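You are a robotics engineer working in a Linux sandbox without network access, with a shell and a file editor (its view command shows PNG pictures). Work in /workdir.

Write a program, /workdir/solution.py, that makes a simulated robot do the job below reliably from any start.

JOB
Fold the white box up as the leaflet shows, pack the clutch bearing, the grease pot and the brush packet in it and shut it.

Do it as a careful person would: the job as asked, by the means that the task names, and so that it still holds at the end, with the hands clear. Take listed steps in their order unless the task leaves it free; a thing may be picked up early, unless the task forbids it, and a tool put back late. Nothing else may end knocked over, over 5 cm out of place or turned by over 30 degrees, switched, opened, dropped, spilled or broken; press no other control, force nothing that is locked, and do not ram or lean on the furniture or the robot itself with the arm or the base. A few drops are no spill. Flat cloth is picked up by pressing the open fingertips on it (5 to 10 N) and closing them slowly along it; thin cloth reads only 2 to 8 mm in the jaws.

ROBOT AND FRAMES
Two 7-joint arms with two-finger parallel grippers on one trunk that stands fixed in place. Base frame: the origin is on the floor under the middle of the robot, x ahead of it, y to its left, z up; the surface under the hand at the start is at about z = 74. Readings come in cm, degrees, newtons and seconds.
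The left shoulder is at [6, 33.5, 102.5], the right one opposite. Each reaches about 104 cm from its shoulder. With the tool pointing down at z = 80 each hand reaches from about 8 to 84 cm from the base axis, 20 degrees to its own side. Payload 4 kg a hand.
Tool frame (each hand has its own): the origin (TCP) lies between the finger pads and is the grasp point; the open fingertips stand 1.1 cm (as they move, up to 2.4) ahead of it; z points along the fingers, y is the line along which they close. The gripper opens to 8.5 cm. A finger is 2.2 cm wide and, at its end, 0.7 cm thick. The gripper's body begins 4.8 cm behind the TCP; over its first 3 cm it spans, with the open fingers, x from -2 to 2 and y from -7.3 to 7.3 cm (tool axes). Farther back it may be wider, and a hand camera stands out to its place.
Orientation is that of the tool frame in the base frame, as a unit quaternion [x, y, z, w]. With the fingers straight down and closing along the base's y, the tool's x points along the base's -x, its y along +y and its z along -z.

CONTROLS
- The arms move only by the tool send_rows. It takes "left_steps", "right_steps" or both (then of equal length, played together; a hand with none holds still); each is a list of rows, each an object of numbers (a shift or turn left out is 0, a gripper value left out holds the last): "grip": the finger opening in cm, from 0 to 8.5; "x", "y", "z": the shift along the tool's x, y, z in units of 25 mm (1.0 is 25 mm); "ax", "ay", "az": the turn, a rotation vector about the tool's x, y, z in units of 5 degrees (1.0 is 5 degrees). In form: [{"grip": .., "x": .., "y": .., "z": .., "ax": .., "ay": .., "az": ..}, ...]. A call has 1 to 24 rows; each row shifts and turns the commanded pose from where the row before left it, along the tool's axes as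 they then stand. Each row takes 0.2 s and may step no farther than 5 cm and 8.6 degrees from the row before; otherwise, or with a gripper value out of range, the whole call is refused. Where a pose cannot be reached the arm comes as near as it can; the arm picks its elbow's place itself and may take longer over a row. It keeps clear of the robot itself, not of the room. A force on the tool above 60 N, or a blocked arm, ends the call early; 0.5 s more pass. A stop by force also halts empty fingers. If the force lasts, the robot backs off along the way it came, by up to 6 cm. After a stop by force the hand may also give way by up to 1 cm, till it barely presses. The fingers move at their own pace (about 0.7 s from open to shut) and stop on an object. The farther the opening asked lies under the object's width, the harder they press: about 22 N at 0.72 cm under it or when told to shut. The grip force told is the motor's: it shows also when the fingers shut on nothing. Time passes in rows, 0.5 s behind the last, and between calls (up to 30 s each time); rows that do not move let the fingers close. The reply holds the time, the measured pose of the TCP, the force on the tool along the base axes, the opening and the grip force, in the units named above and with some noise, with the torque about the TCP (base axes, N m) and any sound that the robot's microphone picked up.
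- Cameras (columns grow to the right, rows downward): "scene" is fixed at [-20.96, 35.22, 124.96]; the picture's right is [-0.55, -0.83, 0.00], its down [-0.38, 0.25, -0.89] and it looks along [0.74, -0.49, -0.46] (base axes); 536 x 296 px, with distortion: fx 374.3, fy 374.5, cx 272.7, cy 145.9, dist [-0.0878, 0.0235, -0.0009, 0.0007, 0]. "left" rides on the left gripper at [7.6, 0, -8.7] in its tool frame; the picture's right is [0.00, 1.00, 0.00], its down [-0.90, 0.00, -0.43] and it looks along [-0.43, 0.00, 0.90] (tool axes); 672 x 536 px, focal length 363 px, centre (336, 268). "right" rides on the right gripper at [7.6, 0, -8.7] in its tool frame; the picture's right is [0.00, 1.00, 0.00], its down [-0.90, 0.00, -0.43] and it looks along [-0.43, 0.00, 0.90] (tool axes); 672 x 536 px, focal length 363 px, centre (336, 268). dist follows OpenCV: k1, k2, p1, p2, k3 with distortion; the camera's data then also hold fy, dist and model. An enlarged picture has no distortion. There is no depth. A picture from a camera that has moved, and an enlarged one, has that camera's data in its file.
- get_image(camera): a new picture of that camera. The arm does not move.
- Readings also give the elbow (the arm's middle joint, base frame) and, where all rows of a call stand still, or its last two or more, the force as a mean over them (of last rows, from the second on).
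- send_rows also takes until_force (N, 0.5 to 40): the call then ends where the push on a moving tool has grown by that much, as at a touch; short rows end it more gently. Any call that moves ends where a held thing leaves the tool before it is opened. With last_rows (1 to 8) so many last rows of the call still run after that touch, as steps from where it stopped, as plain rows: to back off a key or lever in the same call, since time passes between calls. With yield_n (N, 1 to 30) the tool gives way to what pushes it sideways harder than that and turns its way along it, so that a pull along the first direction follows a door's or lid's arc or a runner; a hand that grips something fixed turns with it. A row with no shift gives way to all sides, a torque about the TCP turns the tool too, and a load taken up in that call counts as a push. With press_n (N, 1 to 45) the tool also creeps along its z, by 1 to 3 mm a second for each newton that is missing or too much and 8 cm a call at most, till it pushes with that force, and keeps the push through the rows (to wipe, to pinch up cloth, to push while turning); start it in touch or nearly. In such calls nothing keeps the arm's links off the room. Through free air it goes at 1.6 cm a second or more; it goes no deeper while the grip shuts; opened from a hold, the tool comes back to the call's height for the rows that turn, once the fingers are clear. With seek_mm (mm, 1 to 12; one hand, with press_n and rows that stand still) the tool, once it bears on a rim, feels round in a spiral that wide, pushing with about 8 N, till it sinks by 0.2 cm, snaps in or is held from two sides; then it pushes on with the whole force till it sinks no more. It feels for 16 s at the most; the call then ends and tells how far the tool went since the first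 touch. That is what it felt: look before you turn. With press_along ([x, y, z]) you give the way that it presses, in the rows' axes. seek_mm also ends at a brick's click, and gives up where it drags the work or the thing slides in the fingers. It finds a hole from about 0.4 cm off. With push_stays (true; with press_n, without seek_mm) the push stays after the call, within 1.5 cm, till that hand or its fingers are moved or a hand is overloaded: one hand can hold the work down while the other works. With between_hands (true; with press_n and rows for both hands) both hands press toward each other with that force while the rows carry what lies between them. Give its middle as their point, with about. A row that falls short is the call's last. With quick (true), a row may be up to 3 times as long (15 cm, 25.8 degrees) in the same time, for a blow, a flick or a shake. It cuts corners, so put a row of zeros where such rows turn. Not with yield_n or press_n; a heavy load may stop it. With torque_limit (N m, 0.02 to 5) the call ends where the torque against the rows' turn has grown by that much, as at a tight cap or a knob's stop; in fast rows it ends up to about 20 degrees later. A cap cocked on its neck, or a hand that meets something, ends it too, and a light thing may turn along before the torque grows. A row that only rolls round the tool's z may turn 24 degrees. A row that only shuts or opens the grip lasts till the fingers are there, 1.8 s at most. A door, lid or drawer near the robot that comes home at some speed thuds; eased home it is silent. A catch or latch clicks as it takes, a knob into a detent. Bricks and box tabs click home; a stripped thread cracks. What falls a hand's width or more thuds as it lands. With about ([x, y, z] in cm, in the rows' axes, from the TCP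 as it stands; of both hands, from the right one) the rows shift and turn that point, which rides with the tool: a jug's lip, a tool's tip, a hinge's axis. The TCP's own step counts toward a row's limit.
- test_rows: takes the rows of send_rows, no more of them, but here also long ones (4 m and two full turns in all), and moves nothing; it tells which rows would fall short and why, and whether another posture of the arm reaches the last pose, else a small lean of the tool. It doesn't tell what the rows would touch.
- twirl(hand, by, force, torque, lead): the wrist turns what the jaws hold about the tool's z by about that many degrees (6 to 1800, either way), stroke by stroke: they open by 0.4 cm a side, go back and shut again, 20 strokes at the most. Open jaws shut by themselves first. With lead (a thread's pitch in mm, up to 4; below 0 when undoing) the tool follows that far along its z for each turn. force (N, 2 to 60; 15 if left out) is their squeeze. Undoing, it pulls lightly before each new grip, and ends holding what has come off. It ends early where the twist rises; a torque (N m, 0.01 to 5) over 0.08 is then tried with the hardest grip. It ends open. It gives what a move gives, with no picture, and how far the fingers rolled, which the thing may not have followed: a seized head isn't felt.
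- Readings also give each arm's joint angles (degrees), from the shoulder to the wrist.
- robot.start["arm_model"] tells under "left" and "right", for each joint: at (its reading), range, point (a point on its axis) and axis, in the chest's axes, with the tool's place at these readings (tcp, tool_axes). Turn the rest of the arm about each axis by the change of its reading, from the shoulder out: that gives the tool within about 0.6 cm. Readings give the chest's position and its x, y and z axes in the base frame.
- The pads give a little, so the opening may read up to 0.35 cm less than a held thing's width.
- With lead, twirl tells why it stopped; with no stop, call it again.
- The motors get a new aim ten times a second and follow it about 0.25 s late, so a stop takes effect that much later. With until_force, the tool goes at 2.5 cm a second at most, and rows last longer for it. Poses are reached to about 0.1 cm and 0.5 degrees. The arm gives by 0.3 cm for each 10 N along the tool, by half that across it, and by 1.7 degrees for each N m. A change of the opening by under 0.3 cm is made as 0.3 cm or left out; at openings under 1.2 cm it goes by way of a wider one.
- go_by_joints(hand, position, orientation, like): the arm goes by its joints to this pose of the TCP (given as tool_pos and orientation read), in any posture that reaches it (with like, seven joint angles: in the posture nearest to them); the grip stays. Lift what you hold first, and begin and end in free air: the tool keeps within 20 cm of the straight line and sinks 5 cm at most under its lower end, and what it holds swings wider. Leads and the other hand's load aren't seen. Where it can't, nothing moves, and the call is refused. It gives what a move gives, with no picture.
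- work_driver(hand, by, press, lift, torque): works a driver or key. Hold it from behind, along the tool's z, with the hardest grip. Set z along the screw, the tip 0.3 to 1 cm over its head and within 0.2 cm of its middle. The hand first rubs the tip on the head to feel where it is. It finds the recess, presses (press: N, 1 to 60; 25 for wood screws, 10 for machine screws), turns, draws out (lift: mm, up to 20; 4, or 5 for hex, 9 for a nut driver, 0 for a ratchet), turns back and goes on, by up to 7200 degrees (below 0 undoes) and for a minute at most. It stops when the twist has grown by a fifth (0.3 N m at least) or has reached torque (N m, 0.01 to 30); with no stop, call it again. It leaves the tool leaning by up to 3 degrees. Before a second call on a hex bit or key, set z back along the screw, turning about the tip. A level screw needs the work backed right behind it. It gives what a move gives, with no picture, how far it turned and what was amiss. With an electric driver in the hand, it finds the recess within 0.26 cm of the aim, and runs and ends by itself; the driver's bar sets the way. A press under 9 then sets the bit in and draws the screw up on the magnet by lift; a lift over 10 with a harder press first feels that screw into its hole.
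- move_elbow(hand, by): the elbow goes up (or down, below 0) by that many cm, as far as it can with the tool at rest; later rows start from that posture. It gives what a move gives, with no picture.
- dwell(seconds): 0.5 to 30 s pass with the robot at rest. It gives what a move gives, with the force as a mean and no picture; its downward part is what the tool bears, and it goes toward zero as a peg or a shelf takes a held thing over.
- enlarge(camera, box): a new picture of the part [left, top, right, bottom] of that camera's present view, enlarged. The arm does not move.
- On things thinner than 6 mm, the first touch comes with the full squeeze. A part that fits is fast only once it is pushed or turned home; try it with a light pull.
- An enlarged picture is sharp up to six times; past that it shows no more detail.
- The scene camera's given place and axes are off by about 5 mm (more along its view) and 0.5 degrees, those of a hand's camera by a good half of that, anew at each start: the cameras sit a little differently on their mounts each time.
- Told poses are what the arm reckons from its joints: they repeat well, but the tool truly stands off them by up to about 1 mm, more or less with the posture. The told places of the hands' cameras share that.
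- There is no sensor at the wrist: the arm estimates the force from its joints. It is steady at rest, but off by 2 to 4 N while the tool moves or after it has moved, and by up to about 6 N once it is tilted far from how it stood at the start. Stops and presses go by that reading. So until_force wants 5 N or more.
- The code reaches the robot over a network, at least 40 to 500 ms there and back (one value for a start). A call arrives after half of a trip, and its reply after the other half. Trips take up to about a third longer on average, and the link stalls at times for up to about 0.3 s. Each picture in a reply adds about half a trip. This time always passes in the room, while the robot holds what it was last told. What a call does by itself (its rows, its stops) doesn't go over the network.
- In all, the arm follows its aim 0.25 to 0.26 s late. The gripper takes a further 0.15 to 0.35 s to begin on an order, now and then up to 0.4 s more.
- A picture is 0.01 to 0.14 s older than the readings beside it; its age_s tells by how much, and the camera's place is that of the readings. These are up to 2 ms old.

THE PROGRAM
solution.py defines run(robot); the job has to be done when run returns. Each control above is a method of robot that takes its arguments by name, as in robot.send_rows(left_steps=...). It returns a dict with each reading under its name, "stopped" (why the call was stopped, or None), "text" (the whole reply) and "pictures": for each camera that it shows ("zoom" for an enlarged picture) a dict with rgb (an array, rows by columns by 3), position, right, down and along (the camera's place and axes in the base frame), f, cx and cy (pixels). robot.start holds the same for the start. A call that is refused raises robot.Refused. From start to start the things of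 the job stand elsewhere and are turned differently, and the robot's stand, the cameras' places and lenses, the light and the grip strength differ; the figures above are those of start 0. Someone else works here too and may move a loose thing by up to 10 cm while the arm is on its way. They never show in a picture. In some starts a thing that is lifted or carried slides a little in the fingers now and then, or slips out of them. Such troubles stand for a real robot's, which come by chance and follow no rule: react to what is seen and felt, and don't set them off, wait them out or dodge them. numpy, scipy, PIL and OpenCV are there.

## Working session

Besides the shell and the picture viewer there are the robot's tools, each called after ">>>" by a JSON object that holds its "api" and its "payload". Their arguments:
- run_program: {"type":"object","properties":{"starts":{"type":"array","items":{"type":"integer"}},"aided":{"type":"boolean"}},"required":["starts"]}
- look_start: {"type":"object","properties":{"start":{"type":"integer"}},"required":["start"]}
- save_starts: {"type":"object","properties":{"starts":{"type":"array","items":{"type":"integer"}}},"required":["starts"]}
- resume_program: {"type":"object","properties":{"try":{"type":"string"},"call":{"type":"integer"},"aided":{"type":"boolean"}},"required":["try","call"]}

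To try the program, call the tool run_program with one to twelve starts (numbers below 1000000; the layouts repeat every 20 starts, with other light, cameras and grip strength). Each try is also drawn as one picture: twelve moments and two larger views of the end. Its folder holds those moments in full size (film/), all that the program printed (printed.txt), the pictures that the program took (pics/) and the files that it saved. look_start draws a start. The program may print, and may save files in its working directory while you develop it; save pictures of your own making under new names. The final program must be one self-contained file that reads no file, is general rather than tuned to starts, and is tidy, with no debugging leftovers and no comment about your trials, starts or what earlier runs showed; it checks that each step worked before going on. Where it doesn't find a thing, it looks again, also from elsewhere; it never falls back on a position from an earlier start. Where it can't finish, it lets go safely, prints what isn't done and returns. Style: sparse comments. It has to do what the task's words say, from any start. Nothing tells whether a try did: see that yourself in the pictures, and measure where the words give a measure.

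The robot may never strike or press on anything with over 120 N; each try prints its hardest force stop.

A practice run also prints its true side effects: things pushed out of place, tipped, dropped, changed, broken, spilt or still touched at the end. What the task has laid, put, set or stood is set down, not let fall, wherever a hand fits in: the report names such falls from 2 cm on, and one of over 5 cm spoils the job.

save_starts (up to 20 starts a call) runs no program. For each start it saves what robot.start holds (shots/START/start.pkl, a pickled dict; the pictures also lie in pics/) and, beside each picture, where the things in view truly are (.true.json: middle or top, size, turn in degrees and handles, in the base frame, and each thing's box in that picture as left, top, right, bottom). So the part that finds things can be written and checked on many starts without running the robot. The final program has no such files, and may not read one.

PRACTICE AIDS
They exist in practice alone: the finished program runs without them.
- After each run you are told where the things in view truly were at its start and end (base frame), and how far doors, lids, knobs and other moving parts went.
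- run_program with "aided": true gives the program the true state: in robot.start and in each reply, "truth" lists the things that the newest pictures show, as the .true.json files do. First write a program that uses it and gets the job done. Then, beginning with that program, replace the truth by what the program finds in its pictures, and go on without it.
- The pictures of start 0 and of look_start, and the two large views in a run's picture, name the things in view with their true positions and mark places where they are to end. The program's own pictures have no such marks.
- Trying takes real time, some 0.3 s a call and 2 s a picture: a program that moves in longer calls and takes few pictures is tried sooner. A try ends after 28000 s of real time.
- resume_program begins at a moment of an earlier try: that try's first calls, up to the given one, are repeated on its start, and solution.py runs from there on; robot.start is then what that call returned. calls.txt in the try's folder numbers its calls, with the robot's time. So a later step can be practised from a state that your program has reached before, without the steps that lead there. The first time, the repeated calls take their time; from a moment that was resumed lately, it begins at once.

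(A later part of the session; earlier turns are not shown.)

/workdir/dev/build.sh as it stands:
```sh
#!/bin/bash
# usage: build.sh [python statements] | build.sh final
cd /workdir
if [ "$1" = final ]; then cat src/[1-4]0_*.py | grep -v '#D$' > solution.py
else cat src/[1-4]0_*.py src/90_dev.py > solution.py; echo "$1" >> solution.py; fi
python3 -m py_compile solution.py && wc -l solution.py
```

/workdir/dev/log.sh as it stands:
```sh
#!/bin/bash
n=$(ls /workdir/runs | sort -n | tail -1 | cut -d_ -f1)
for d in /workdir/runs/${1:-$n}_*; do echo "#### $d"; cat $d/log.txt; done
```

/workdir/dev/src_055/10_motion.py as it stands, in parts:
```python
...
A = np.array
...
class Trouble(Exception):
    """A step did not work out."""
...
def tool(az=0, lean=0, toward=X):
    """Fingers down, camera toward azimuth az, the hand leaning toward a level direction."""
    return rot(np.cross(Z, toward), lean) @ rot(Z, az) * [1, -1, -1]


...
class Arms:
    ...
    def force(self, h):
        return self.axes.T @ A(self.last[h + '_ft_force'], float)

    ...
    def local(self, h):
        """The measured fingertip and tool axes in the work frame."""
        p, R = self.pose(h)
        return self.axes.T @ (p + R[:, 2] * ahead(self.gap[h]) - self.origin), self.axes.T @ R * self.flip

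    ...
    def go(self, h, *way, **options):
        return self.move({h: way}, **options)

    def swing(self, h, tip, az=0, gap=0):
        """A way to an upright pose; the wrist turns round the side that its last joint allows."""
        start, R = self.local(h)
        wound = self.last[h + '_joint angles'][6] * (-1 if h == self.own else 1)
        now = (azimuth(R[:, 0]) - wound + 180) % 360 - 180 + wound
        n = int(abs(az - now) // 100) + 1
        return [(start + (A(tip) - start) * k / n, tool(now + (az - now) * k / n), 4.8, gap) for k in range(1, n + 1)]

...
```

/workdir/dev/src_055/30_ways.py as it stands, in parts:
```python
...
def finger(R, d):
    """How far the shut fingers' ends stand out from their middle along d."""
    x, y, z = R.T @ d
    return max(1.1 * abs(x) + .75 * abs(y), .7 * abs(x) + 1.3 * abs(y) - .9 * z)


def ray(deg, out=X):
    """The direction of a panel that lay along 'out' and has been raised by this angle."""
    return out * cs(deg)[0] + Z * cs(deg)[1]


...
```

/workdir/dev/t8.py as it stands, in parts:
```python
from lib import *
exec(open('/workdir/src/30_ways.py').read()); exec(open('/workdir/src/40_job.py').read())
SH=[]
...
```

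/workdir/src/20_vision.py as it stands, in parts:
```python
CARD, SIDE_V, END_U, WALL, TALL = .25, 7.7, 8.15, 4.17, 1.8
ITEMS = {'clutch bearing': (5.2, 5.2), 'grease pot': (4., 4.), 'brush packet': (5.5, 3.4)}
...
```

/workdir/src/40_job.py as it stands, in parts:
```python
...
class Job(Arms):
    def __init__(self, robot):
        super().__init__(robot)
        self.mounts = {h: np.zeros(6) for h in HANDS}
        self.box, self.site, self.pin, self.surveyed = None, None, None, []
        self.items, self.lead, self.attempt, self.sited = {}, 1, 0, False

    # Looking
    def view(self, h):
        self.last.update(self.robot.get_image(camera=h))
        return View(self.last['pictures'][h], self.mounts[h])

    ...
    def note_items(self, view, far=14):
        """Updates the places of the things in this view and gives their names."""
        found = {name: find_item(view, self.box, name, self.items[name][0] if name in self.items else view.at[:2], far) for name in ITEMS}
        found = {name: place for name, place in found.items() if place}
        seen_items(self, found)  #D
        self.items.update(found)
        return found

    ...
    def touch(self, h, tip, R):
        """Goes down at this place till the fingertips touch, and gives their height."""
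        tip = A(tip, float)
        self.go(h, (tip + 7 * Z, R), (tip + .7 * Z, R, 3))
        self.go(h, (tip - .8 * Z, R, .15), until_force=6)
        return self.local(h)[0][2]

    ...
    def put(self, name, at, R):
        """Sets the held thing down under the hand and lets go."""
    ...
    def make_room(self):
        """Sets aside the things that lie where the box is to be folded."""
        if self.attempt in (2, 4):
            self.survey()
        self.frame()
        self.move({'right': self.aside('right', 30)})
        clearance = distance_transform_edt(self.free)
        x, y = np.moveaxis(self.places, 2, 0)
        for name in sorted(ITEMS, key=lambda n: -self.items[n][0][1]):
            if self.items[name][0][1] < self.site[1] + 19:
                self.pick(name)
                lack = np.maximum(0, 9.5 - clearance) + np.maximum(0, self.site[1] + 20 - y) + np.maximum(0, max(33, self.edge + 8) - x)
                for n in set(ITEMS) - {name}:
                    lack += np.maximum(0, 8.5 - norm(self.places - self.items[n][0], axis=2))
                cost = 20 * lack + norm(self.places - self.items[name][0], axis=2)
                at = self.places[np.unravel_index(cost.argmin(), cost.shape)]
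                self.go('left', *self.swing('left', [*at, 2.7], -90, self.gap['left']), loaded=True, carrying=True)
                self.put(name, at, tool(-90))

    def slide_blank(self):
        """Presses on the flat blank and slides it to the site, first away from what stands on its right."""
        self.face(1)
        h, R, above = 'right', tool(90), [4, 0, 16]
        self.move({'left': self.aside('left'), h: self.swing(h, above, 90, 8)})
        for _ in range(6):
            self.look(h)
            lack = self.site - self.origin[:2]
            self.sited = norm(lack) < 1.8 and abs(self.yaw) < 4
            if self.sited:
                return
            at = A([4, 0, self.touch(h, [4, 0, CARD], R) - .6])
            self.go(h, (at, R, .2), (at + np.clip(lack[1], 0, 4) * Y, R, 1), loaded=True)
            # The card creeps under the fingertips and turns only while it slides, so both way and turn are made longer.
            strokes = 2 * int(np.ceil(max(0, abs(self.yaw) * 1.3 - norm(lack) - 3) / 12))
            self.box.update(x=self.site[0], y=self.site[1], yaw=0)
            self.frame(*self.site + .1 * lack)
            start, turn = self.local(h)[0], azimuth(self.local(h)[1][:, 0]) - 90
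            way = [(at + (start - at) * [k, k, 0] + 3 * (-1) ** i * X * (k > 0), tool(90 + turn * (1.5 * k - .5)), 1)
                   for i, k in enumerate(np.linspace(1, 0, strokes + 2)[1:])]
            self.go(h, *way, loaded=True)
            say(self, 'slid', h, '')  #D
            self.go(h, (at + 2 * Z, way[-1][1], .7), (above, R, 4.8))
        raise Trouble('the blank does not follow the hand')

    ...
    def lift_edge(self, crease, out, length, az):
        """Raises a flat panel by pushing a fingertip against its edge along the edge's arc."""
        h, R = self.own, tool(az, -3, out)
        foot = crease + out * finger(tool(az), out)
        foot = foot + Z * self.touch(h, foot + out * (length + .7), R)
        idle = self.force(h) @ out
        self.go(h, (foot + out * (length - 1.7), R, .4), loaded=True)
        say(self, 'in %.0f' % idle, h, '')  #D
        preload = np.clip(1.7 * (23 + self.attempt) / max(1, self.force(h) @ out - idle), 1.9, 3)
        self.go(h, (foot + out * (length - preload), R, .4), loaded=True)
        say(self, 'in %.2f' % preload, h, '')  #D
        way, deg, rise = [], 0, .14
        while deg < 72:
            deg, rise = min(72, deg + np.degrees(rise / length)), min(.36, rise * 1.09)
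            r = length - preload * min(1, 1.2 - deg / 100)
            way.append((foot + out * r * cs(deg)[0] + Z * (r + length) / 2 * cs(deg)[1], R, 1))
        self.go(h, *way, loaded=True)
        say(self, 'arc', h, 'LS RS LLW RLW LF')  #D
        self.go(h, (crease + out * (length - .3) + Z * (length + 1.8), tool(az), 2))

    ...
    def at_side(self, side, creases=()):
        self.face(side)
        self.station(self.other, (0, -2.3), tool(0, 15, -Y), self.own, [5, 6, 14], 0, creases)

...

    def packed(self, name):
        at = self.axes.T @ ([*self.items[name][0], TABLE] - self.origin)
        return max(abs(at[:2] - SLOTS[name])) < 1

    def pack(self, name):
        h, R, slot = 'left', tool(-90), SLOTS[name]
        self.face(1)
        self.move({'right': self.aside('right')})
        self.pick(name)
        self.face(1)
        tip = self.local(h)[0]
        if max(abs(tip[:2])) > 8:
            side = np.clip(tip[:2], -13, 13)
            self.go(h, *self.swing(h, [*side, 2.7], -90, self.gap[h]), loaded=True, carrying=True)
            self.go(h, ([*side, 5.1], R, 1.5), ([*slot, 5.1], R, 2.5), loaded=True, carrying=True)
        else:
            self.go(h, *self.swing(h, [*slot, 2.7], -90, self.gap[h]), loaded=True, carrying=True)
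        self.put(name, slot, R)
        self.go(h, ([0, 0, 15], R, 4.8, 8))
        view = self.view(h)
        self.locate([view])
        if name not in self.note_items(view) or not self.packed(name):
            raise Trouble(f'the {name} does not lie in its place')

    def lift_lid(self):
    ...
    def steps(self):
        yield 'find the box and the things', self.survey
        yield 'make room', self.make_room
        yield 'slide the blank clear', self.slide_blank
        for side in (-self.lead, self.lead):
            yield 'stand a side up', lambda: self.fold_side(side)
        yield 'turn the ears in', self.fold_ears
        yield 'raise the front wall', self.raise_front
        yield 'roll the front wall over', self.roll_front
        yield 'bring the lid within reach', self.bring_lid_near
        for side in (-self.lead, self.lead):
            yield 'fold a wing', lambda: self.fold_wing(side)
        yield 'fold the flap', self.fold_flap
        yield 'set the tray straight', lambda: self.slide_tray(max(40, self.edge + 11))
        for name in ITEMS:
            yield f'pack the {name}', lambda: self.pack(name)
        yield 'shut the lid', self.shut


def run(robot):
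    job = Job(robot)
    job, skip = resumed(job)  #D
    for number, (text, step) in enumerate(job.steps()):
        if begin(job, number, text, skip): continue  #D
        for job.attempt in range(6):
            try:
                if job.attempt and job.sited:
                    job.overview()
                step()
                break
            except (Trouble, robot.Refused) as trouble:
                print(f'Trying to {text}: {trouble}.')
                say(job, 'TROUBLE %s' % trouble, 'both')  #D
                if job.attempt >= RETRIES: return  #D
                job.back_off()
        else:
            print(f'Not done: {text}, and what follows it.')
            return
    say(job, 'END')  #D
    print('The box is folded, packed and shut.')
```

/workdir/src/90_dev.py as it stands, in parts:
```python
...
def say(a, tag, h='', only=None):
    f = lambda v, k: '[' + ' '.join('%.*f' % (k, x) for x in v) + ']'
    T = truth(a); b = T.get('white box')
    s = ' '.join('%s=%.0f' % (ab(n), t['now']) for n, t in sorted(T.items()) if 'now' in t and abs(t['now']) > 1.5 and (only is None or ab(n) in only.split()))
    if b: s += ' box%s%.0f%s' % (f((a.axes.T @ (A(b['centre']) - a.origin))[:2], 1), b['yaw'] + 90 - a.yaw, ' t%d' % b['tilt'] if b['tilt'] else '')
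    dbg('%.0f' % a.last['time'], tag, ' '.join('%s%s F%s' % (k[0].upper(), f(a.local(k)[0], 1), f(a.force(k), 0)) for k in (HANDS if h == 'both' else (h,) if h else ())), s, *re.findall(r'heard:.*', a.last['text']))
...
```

View /workdir/tmp/a.png

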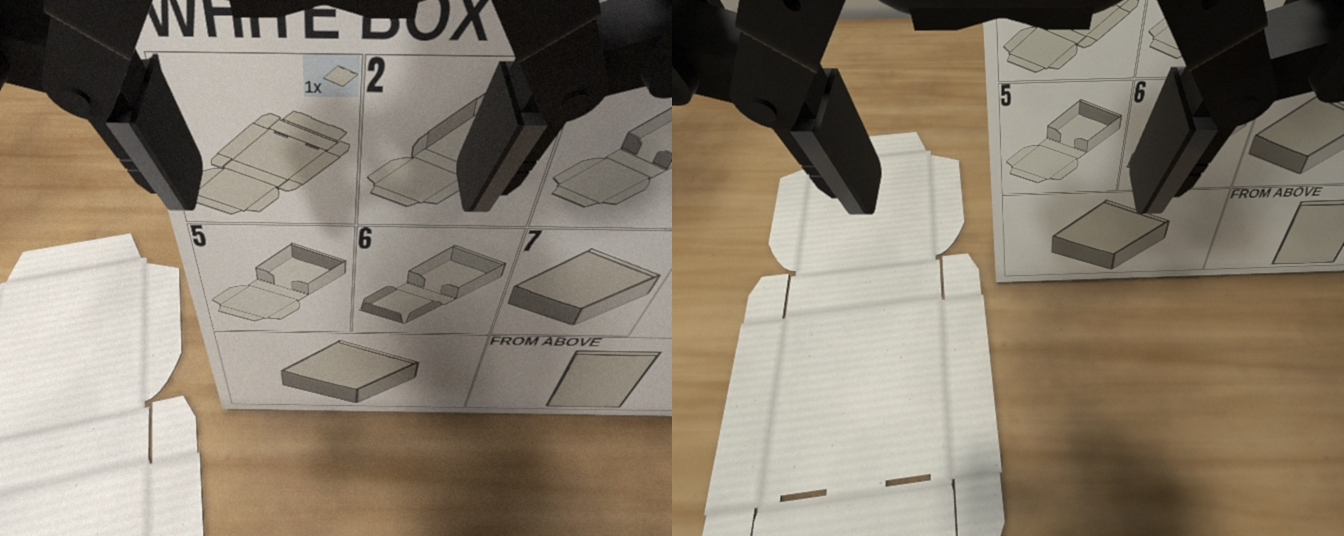

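```bash
cd /workdir && python3 - <<'E'
p='src/40_job.py'; s=open(p).read()
s=s.replace("""                self.put(name, at, tool(-90))
""","""                self.put(name, at, tool(-90))
        self.go('left', *self.swing('left', [*self.site + [0, 20], 24], -90, 8))
        self.note_items(self.view('left'))
        if min(at[1] for at, _ in self.items.values()) < self.site[1] + 17:
            raise Trouble('a thing still lies in the way')
""")
s=s.replace("""        if name not in self.note_items(view) or not self.packed(name):
            raise Trouble(f'the {name} does not lie in its place')
""","""        found = self.note_items(view)
        self.unpacked = [n for n in ITEMS if (not self.in_slot(n) if n in found else n in self.unpacked)]
        if name in self.unpacked:
            raise Trouble(f'the {name} does not lie in its place')

    def pack_all(self):
        for _ in range(2 * len(ITEMS)):
            self.pack(self.unpacked[0])
            if not self.unpacked:
                return
        raise Trouble('the things do not stay in their places')
""")
s=s.replace("def packed(self","def in_slot(self")
s=s.replace("""        for name in ITEMS:
            yield f'pack the {name}', lambda: self.pack(name)
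""","""        yield 'pack the things', self.pack_all
""")
s=s.replace("""        self.box, self.site, self.pin, self.surveyed = None, None, None, []
        self.items, self.lead, self.attempt, self.sited = {}, 1, 0, False
""","""        self.box, self.items, self.unpacked, self.surveyed = None, {}, list(ITEMS), []
        self.places = self.free = self.edge = self.site = self.pin = None
        self.lead, self.attempt, self.sited = 1, 0, False
""")
s=s.replace("for job.attempt in range(6)","for job.attempt in range(8)")
open(p,'w').write(s)
E
grep "^==" runs/057_start814/log.txt | head -6
cat > dev/e6.py <<'E'
RETRIES, STOP, RESUME = 0, 5, '/workdir/runs/057_start814/step04.pkl'
def fold_side(self, side):
    for dz, lean, preload in [(0,-3,2.9),(0,-3,3.3),(.15,-3,3.3),(.3,-3,3.3),(0,-6,3.3),(.15,-6,3.3),(0,-3,2.9),(.3,-3,3.7),(.15,-6,3.7),(0,0,2.9)]:
        self.at_side(side)
        h=self.own; crease,out,length,az=A([0,SIDE_V,0]),Y,WALL,0
        R=tool(az,lean,out); foot = crease + out * finger(tool(az), out)
        z=self.touch(h, foot + out * (length + .7), R); foot=foot+Z*z
        say(self,'touch %.2f dz %.2f lean %d pre %.1f'%(z,dz,lean,preload),h,'')
        self.go(h, (foot + out * (length - 1.7), R, .4), loaded=True); say(self,'  a',h,'LS')
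        self.go(h, (foot + out * (length - preload)-dz*Z, R, .4), loaded=True); say(self,'  b %.2f'%self.local(h)[0][2],h,'LS')
        self.go(h, (foot + out * (length + 1.5), R, .6),(foot + out * (length + 1.5)+5*Z, R, 2), loaded=True)
Job.fold_side=fold_side
E
dev/build.sh "$(cat dev/e6.py)"
```

```text
== 0 find the box and the things, call 0, t 0
== 1 make room, call 7, t 21
== 2 slide the blank clear, call 38, t 78
== 3 stand a side up, call 47, t 94
== 4 stand a side up, call 64, t 139
== 5 turn the ears in, call 108, t 248
1160 solution.py
```

>>> {"api": "resume_program", "payload": {"try": "057_start814", "call": 64, "aided": true}}

```text
start 814: the program ran to its end; ended at 283 s after 76 calls; force stops 0; side effects: spares box is still touched; picture: runs/058_start814/film.png
truly, at the start (base frame, cm): white box middle [46.1, 0.1, 74.1], turned -92.0 degrees; clutch bearing middle [38.1, 23.7, 74.9], turned -54.0 degrees; white box inside top [46.3, 0.1, 74.3], turned -92.0 degrees; grease pot middle [46.5, 22.3, 74.9], turned 89.0 degrees; brush packet middle [57.1, 21.8, 74.9], turned 11.0 degrees; white box right back ear middle [56.0, -10.0, 74.1], turned to 0.0 degrees (shut 90.0, open 0.0); white box right side middle [45.8, -9.7, 74.1], turned to 0.0 degrees (shut 90.0, open 0.0); white box back wall middle [56.4, -0.2, 74.1], turned to -0.0 degrees (shut 90.0, open 0.0); white box right lid wing middle [66.2, -9.3, 74.1], turned to 0.0 degrees (shut 90.0, open 0.0); white box right front ear middle [35.4, -9.4, 74.1], turned to -0.0 degrees (shut 90.0, open 0.0); white box lid middle [66.1, -0.5, 74.1], turned to 0.0 degrees (shut 90.0, open 0.0); red t-shirt middle [64.1, 52.9, 79.3], its own corners (two of the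 hem, then the upper outer ends) [[73.6, 50.2, 74.2], [68.7, 52.0, 74.1], [73.9, 61.1, 75.3], [71.9, 57.7, 74.4]], the middle of its top edge [61.6, 52.7, 83.3], 11% lying open; box leaflet middle [67.0, -37.5, 87.3], turned -83.0 degrees; white box front wall middle [35.8, 0.4, 74.1], turned to -0.0 degrees (shut 90.0, open 0.0); white box left back ear middle [56.6, 9.5, 74.1], turned to 0.0 degrees (shut 90.0, open 0.0); white box wall top middle [33.4, 0.4, 74.1], turned to 0.0 degrees (shut 90.0, open 0.0)
truly, at the end (base frame, cm): white box middle [46.2, 11.5, 74.1], turned -89.0 degrees; clutch bearing middle [38.0, 32.0, 74.9], turned -54.0 degrees; white box inside top [46.4, 11.5, 74.3], turned -89.0 degrees; grease pot middle [47.1, 31.7, 74.9], turned 89.0 degrees; brush packet middle [57.1, 31.8, 74.9], turned -90.0 degrees; white box right side middle [46.4, 3.8, 76.3], turned to 87.8 degrees (shut 90.0, open 0.0); white box left side middle [46.1, 21.3, 74.2], turned to 0.9 degrees (shut 90.0, open 0.0); white box back wall middle [56.5, 11.7, 74.2], turned to 0.1 degrees (shut 90.0, open 0.0); white box front wall middle [36.0, 11.4, 74.2], turned to 0.3 degrees (shut 90.0, open 0.0); white box right back ear middle [56.5, 3.3, 76.2], turned to -16.4 degrees (shut 90.0, open 0.0); white box right front ear middle [36.0, 2.9, 76.2], turned to -16.4 degrees (shut 90.0, open 0.0); white box wall top middle [33.5, 11.3, 74.2], turned to -0.0 degrees (shut 90.0, open 0.0); white box left back ear middle [56.3, 21.4, 74.2], turned to 0.5 degrees (shut 90.0, open 0.0); white box left front ear middle [35.6, 21.1, 74.2], turned to 0.3 degrees (shut 90.0, open 0.0); white box inner wall middle [31.1, 11.3, 74.2], turned to -0.0 degrees (shut 90.0, open 0.0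); white box lid middle [66.3, 11.8, 74.2], turned to -0.1 degrees (shut 90.0, open 0.0)
truly, parts that move: white box right back ear turns from 90 (shut) to 0 (open) degrees: 0 at the start, -34.5 to 0 on the way, -16.4 at the end; white box right side turns from 90 (shut) to 0 (open) degrees: 0 at the start, 0 to 148 on the way, 87.8 at the end; white box back wall turns from 90 (shut) to 0 (open) degrees: -0 at the start, -0 to 0.1 on the way, 0.1 at the end; white box right lid wing turns from 90 (shut) to 0 (open) degrees: 0 at the start, 0 to 0 on the way, 0 at the end; white box right front ear turns from 90 (shut) to 0 (open) degrees: -0 at the start, -34.5 to -0 on the way, -16.4 at the end; white box lid turns from 90 (shut) to 0 (open) degrees: 0 at the start, -0.1 to 0 on the way, -0.1 at the end; white box front wall turns from 90 (shut) to 0 (open) degrees: -0 at the start, -0 to 0.3 on the way, 0.3 at the end; white box left back ear turns from 90 (shut) to 0 (open) degrees: 0 at the start, 0 to 0.5 on the way, 0.5 at the end
```

```bash
cd /workdir && sh dev/log.sh | grep -v "see#" | cut -c1-110
```

```text
#### /workdir/runs/058_start814
== 4 stand a side up, call 64, t 139
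155 touch 0.00 dz 0.00 lean -3 pre 2.9 L[-0.1 13.8 0.0] F[-0 -0 4]  box[-0.0 0.0]-0
157   a L[-0.1 12.4 0.0] F[-0 12 3]  box[-0.0 0.0]-0
158   b 0.02 L[-0.1 12.2 0.0] F[-1 28 5]  box[-0.0 0.0]-0
168 touch 0.01 dz 0.00 lean -3 pre 3.3 L[0.1 14.0 0.0] F[-1 -1 3]  box[0.1 -0.0]-0
170   a L[-0.0 12.3 0.0] F[-1 14 5]  box[0.1 -0.0]-0
172   b 0.30 L[0.1 9.7 0.3] F[-0 -3 8]  box[0.1 -0.0]-0
181 touch -0.02 dz 0.15 lean -3 pre 3.3 L[-0.0 13.8 -0.0] F[-1 1 3]  box[0.0 -0.0]-0
183   a L[0.1 12.3 0.0] F[3 13 4]  box[0.0 0.1]-0
185   b 0.27 L[0.2 9.5 0.3] F[2 -4 10]  box[0.0 -0.0]-0
194 touch 0.00 dz 0.30 lean -3 pre 3.3 L[0.0 13.8 0.0] F[-0 -0 3]  box[-0.0 -0.0]-0
196   a L[0.1 12.3 0.0] F[0 13 4]  box[0.1 -0.0]-0
198   b 0.25 L[0.2 9.7 0.3] F[-1 -1 13]  box[0.1 -0.0]-0
208 touch 0.01 dz 0.00 lean -6 pre 3.3 L[0.1 13.8 0.0] F[1 0 2]  box[0.0 -0.1]0
210   a L[-0.0 12.3 0.0] F[2 13 3]  box[0.0 -0.1]0
211   b 0.04 L[-0.0 11.8 0.0] F[1 29 6]  box[0.0 -0.4]0
220 touch 0.04 dz 0.15 lean -6 pre 3.3 L[0.0 13.9 0.0] F[-0 -1 2]  box[0.1 -0.1]0
223   a L[-0.1 12.3 0.0] F[2 11 1]  box[0.1 -0.1]0
224   b 0.06 L[-0.1 12.2 0.1] F[0 33 9]  box[0.1 -0.1]0
234 touch 0.03 dz 0.00 lean -3 pre 2.9 L[-0.0 13.9 0.0] F[-1 -1 1]  box[0.0 0.0]-0
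236   a L[-0.1 12.3 0.0] F[-0 12 4]  box[0.0 0.0]-0
238   b 0.05 L[-0.1 12.2 0.0] F[0 27 4]  box[0.0 0.0]-0
248 touch 0.02 dz 0.30 lean -3 pre 3.7 L[-0.0 13.8 0.0] F[1 -1 3]  box[0.0 -0.0]-0
250   a L[-0.1 12.3 0.0] F[-1 12 2]  box[0.0 -0.0]-0
252   b 0.02 L[0.0 11.7 0.0] F[0 33 11]  box[0.1 -0.4]-0
262 touch 0.02 dz 0.15 lean -6 pre 3.7 L[0.0 13.9 0.0] F[-0 -1 3]  box[0.0 -0.0]1
264   a L[-0.0 12.3 0.1] F[2 13 2]  box[0.0 -0.0]1
266   b 0.04 L[-0.0 12.1 0.0] F[0 37 8]  box[0.0 -0.1]1
277 touch 0.00 dz 0.00 lean 0 pre 2.9 L[0.0 13.8 0.0] F[-1 -0 4]  box[-0.0 0.0]0
278   a L[-0.1 12.3 -0.0] F[-1 13 6]  box[-0.0 0.0]0
280   b -0.01 L[-0.1 12.2 -0.0] F[-1 29 4]  box[-0.0 0.0]0
== 5 turn the ears in, call 140, t 283
```

```bash
cd /workdir && sed -i 's/h, R = self.own, tool(az, -3, out)/h, R = self.own, tool(az, -6, out)/' src/40_job.py && dev/build.sh "RETRIES, STOP, RESUME = 2, 12, '/workdir/runs/057_start814/step03.pkl'"
```

```text
1149 solution.py
```

>>> {"api": "resume_program", "payload": {"try": "057_start814", "call": 47, "aided": true}}

```text
start 814: the program ran to its end; ended at 313 s after 86 calls; force stops 0; side effects: spares box is still touched; picture: runs/059_start814/film.png
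truly, at the start (base frame, cm): white box middle [46.1, 0.1, 74.1], turned -92.0 degrees; clutch bearing middle [38.1, 23.7, 74.9], turned -54.0 degrees; white box inside top [46.3, 0.1, 74.3], turned -92.0 degrees; grease pot middle [46.5, 22.3, 74.9], turned 89.0 degrees; brush packet middle [57.1, 21.8, 74.9], turned 11.0 degrees; white box right back ear middle [56.0, -10.0, 74.1], turned to 0.0 degrees (shut 90.0, open 0.0); white box right side middle [45.8, -9.7, 74.1], turned to 0.0 degrees (shut 90.0, open 0.0); white box back wall middle [56.4, -0.2, 74.1], turned to -0.0 degrees (shut 90.0, open 0.0); white box right lid wing middle [66.2, -9.3, 74.1], turned to 0.0 degrees (shut 90.0, open 0.0); white box right front ear middle [35.4, -9.4, 74.1], turned to -0.0 degrees (shut 90.0, open 0.0); white box lid middle [66.1, -0.5, 74.1], turned to 0.0 degrees (shut 90.0, open 0.0); red t-shirt middle [64.1, 52.9, 79.3], its own corners (two of the hem, then the upper outer ends) [[73.6, 50.2, 74.2], [68.7, 52.0, 74.1], [73.9, 61.1, 75.3], [71.9, 57.7, 74.4]], the middle of its top edge [61.6, 52.7, 83.3], 11% lying open; box leaflet middle [67.0, -37.5, 87.3], turned -83.0 degrees; white box front wall middle [35.8, 0.4, 74.1], turned to -0.0 degrees (shut 90.0, open 0.0); white box left back ear middle [56.6, 9.5, 74.1], turned to 0.0 degrees (shut 90.0, open 0.0); white box wall top middle [33.4, 0.4, 74.1], turned to 0.0 degrees (shut 90.0, open 0.0)
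truly, at the end (base frame, cm): white box middle [46.2, 12.5, 74.1], turned -89.0 degrees; clutch bearing middle [38.0, 32.0, 74.9], turned -54.0 degrees; white box inside top [46.4, 12.5, 74.3], turned -89.0 degrees; grease pot middle [47.1, 31.7, 74.9], turned 89.0 degrees; brush packet middle [57.1, 31.8, 74.9], turned -90.0 degrees; white box right side middle [46.3, 4.8, 76.3], turned to 90.4 degrees (shut 90.0, open 0.0); white box front wall middle [35.9, 12.3, 74.2], turned to 0.0 degrees (shut 90.0, open 0.0); white box back wall middle [56.5, 12.6, 74.1], turned to 0.0 degrees (shut 90.0, open 0.0); white box right back ear middle [56.3, 3.9, 76.2], turned to -26.2 degrees (shut 90.0, open 0.0); white box right front ear middle [36.1, 3.5, 76.3], turned to -26.2 degrees (shut 90.0, open 0.0); white box left side middle [46.1, 22.2, 74.1], turned to 0.0 degrees (shut 90.0, open 0.0); white box wall top middle [33.5, 12.3, 74.2], turned to -0.0 degrees (shut 90.0, open 0.0); white box inner wall middle [31.1, 12.3, 74.2], turned to -0.0 degrees (shut 90.0, open 0.0); white box left back ear middle [56.3, 22.3, 74.2], turned to 0.3 degrees (shut 90.0, open 0.0); white box left front ear middle [35.6, 22.1, 74.2], turned to 0.2 degrees (shut 90.0, open 0.0); white box lid middle [66.2, 12.7, 74.2], turned to -0.0 degrees (shut 90.0, open 0.0)
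truly, parts that move: white box right back ear turns from 90 (shut) to 0 (open) degrees: 0 at the start, -51 to 0 on the way, -26.2 at the end; white box right side turns from 90 (shut) to 0 (open) degrees: 0 at the start, 0 to 152.2 on the way, 90.4 at the end; white box back wall turns from 90 (shut) to 0 (open) degrees: -0 at the start, -0 to -0 on the way, 0 at the end; white box right lid wing turns from 90 (shut) to 0 (open) degrees: 0 at the start, 0 to 0 on the way, 0 at the end; white box right front ear turns from 90 (shut) to 0 (open) degrees: -0 at the start, -51.1 to 0.1 on the way, -26.2 at the end; white box lid turns from 90 (shut) to 0 (open) degrees: 0 at the start, 0 to 0 on the way, -0 at the end; white box front wall turns from 90 (shut) to 0 (open) degrees: -0 at the start, -0 to 0.1 on the way, 0 at the end; white box left back ear turns from 90 (shut) to 0 (open) degrees: 0 at the start, 0 to 0.3 on the way, 0.3 at the end
Trying to stand a side up: the left side did not stay up.
Trying to stand a side up: the left side did not stay up.
Trying to stand a side up: the left side did not stay up.
```

```bash
cd /workdir; for d in runs/059_*; do echo $d; grep -E "^[0-9]+ (in|arc|rel) |TROUBLE|note|!" $d/log.txt | sed -E 's/ +/ /g' | cut -c1-110; done
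```

```text
runs/059_start814
111 in -0 R[-0.0 12.4 0.1] F[-2 11 3] box[-0.1 -0.0]0
113 in 3.00 R[0.1 12.0 0.1] F[-3 24 9] box[0.0 -0.2]0
117 arc R[0.1 10.5 3.4] F[1 9 2] RS=50 box[0.0 -0.2]0
121 rel R[0.1 13.1 0.4] F[2 -1 0] RS=20 box[0.0 -0.2]0
160 in -0 L[-0.0 12.3 0.0] F[3 13 0] box[0.1 -0.0]0
162 in 2.99 L[0.1 9.9 0.3] F[-1 -4 7] box[0.1 -0.0]0
167 arc L[-0.0 9.8 3.3] F[0 -0 0] RS=90 box[0.1 0.1]0
170 rel L[-0.1 12.9 0.4] F[-2 -0 1] RS=90 box[0.1 0.1]0
190 TROUBLE the left side did not stay up L[5.0 5.4 14.0] F[-1 -0 1] R[0.2 -2.3 0.2] F[-6 -7 43] RBE=-26 RFE=-
220 in 0 L[0.0 12.4 0.0] F[1 14 2] box[0.1 0.1]0
222 in 2.93 L[-0.1 9.8 0.3] F[-1 -5 8] box[0.1 0.1]0
227 arc L[-0.1 9.8 3.3] F[-0 -0 -0] RS=90 box[0.1 0.1]0
231 rel L[-0.1 13.1 0.4] F[-0 -1 2] RS=90 box[0.1 0.2]0
251 TROUBLE the left side did not stay up L[4.7 5.6 13.8] F[0 -1 0] R[0.0 -2.3 0.3] F[-6 -7 43] RBE=-26 RFE=-2
284 in 0 L[-0.1 12.4 0.0] F[-1 13 1] box[0.1 0.1]-0
285 in 3.00 L[0.1 9.9 0.3] F[1 -4 4] box[0.1 0.1]-0
290 arc L[0.0 9.9 3.4] F[-0 1 1] RS=90 box[0.1 0.1]-0
293 rel L[-0.1 13.1 0.5] F[-2 -1 2] RS=90 box[0.1 0.2]1
313 TROUBLE the left side did not stay up L[4.8 5.8 13.9] F[-0 -0 2] R[0.0 -2.3 0.3] F[-6 -6 43] RBE=-26 RFE=-
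```

```bash
cd /workdir && python3 - <<'E'
p='src/40_job.py'; s=open(p).read()
s=s.replace("tool(az, -6, out)","tool(az, -3, out)")
a=s.index("        self.go(h, (foot + out * (length - 1.7)"); b=s.index("        way, deg, rise = [], 0, .14")
s=s[:a]+'''        self.go(h, (foot + out * (length - 2.1), R, .4), loaded=True)
        say(self, 'in %.0f' % idle, h, '')  #D
        preload = np.clip(2.1 + (self.push + idle - self.force(h) @ out) / 11, 1.8, 3.2)
        self.go(h, (foot + out * (length - preload), R, .2), loaded=True)
        say(self, 'in %.2f' % preload, h, '')  #D
        if self.force(h) @ out - idle < 8:
            self.push -= 2
            raise Trouble('the fingertip rode over the edge')
'''+s[b:]
s=s.replace("self.lead, self.attempt, self.sited = 1, 0, False","self.lead, self.attempt, self.sited, self.push = 1, 0, False, 22")
open(p,'w').write(s)
E
dev/build.sh "RETRIES, STOP, RESUME = 2, 12, '/workdir/runs/057_start814/step03.pkl'"
```

```text
1152 solution.py
```

>>> {"api": "resume_program", "payload": {"try": "057_start814", "call": 47, "aided": true}}

```text
start 814: the program ran to its end; ended at 459 s after 155 calls; force stops 0; side effects: spares box lid is still touched; picture: runs/060_start814/film.png
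truly, at the start (base frame, cm): white box middle [46.1, 0.1, 74.1], turned -92.0 degrees; clutch bearing middle [38.1, 23.7, 74.9], turned -54.0 degrees; white box inside top [46.3, 0.1, 74.3], turned -92.0 degrees; grease pot middle [46.5, 22.3, 74.9], turned 89.0 degrees; brush packet middle [57.1, 21.8, 74.9], turned 11.0 degrees; white box right back ear middle [56.0, -10.0, 74.1], turned to 0.0 degrees (shut 90.0, open 0.0); white box right side middle [45.8, -9.7, 74.1], turned to 0.0 degrees (shut 90.0, open 0.0); white box back wall middle [56.4, -0.2, 74.1], turned to -0.0 degrees (shut 90.0, open 0.0); white box right lid wing middle [66.2, -9.3, 74.1], turned to 0.0 degrees (shut 90.0, open 0.0); white box right front ear middle [35.4, -9.4, 74.1], turned to -0.0 degrees (shut 90.0, open 0.0); white box lid middle [66.1, -0.5, 74.1], turned to 0.0 degrees (shut 90.0, open 0.0); red t-shirt middle [64.1, 52.9, 79.3], its own corners (two of the hem, then the upper outer ends) [[73.6, 50.2, 74.2], [68.7, 52.0, 74.1], [73.9, 61.1, 75.3], [71.9, 57.7, 74.4]], the middle of its top edge [61.6, 52.7, 83.3], 11% lying open; box leaflet middle [67.0, -37.5, 87.3], turned -83.0 degrees; white box front wall middle [35.8, 0.4, 74.1], turned to -0.0 degrees (shut 90.0, open 0.0); white box left back ear middle [56.6, 9.5, 74.1], turned to 0.0 degrees (shut 90.0, open 0.0); white box wall top middle [33.4, 0.4, 74.1], turned to 0.0 degrees (shut 90.0, open 0.0)
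truly, at the end (base frame, cm): white box middle [36.2, 11.7, 74.2], turned -90.0 degrees; clutch bearing middle [38.0, 32.0, 74.9], turned -54.0 degrees; white box inside top [36.4, 11.8, 74.3], turned -90.0 degrees; grease pot middle [47.1, 31.7, 74.9], turned 89.0 degrees; brush packet middle [57.1, 31.8, 74.9], turned -90.0 degrees; white box lid middle [56.2, 11.9, 74.1], turned to 0.1 degrees (shut 90.0, open 0.0); white box back wall middle [46.5, 11.8, 74.1], turned to -0.1 degrees (shut 90.0, open 0.0); white box right lid wing middle [56.5, 3.7, 75.4], turned to 50.9 degrees (shut 90.0, open 0.0); white box left lid wing middle [56.4, 20.1, 75.4], turned to 51.7 degrees (shut 90.0, open 0.0); white box right back ear middle [44.3, 6.5, 76.2], turned to 82.9 degrees (shut 90.0, open 0.0); white box left back ear middle [44.3, 17.1, 76.2], turned to 83.0 degrees (shut 90.0, open 0.0); white box lid flap middle [63.5, 11.9, 75.8], turned to 100.2 degrees (shut 90.0, open 0.0); white box right side middle [36.2, 4.1, 76.3], turned to 90.1 degrees (shut 90.0, open 0.0); white box left side middle [36.1, 19.4, 76.3], turned to 90.1 degrees (shut 90.0, open 0.0); white box wall top middle [28.3, 11.7, 78.4], turned to 81.3 degrees (shut 90.0, open 0.0); white box front wall middle [28.0, 11.7, 76.3], turned to 89.4 degrees (shut 90.0, open 0.0)
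truly, parts that move: white box right back ear turns from 90 (shut) to 0 (open) degrees: 0 at the start, -61.2 to 147.5 on the way, 82.9 at the end; white box right side turns from 90 (shut) to 0 (open) degrees: 0 at the start, 0 to 155.1 on the way, 90.1 at the end; white box back wall turns from 90 (shut) to 0 (open) degrees: -0 at the start, -0.2 to -0 on the way, -0.1 at the end; white box right lid wing turns from 90 (shut) to 0 (open) degrees: 0 at the start, 0 to 93.2 on the way, 50.9 at the end; white box right front ear turns from 90 (shut) to 0 (open) degrees: -0 at the start, -61.2 to 148.2 on the way, 89.5 at the end; white box lid turns from 90 (shut) to 0 (open) degrees: 0 at the start, 0 to 0.1 on the way, 0.1 at the end; white box front wall turns from 90 (shut) to 0 (open) degrees: -0 at the start, -0 to 89.9 on the way, 89.4 at the end; white box left back ear turns from 90 (shut) to 0 (open) degrees: 0 at the start, -56.5 to 148.3 on the way, 83 at the end
```

```bash
cd /workdir && cat > dev/lifts.sh <<'E'
n=$(ls /workdir/runs | sort -n | tail -1 | cut -d_ -f1)
for d in /workdir/runs/${1:-$n}_*; do echo $d; grep -E "^[0-9]+ (in [-0-9.]+|arc) |TROUBLE|note|!" $d/log.txt | sed -E 's/ +/ /g; s/ (LS|RS)=(8[5-9]|9[0-9])//g' | cut -c1-80; done
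E
sh dev/lifts.sh
```

```text
/workdir/runs/060_start814
110 in -1 R[-0.1 12.3 0.0] F[-2 17 6] box[-0.0 -0.0]0
111 in 2.43 R[-0.1 12.2 0.0] F[-3 22 9] box[-0.0 -0.0]0
116 arc R[-0.1 10.4 3.5] F[-0 8 3] RS=56 box[-0.0 -0.0]0
159 in -0 L[-0.0 12.3 0.0] F[0 16 4] box[0.0 0.0]0
160 in 2.59 L[-0.0 12.2 0.0] F[-0 23 5] box[0.0 -0.1]0
164 arc L[0.0 10.5 3.5] F[0 8 4] LS=55 box[0.0 -0.1]0
357 in 0 R[20.0 11.1 -0.0] F[-5 15 6] box[-0.1 0.1]0
359 in 2.77 R[20.1 11.0 0.0] F[-5 22 8] box[0.0 0.1]0
363 arc R[20.0 9.2 2.6] F[0 -0 -1] RLW=12 box[0.0 0.1]0
396 in -0 L[19.9 11.0 0.0] F[-2 15 2] box[0.1 -0.0]-0
397 in 2.76 L[19.9 10.9 0.0] F[-3 22 3] box[0.1 -0.0]-0
401 arc L[19.9 9.0 2.6] F[-1 -1 2] LLW=16 RLW=51 box[0.1 -0.0]-0
436 in -1 L[31.5 -0.1 0.5] F[15 -4 0] box[0.0 -0.0]-0
437 in 2.60 L[31.3 -0.1 0.8] F[20 -4 2] box[0.0 -0.0]-0
441 arc L[29.5 -0.0 2.7] F[-1 -1 1] LLW=52 LF=19 RLW=51 box[0.0 -0.0]-0
```

```bash
cd /workdir && python3 - <<'E'
p='src/40_job.py'; s=open(p).read()
a=s.index("        way, deg, rise = [], 0, .14"); b=s.index("        self.go(h, *way, loaded=True)\n        say(self, 'arc'")
s=s[:a]+'''        way, deg, rise = [], 0, .09
        while deg < 53:
            deg, rise = min(53, deg + np.degrees(rise / length)), min(.25, rise * 1.09)
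            way.append((foot + length * ray(deg, out) - out * preload * (1 - deg / 160) - Z * deg / 400, R, 1))
'''+s[b:]
open(p,'w').write(s)
E
dev/build.sh "RETRIES, STOP, RESUME = 5, 99, None"
```

```text
1151 solution.py
```

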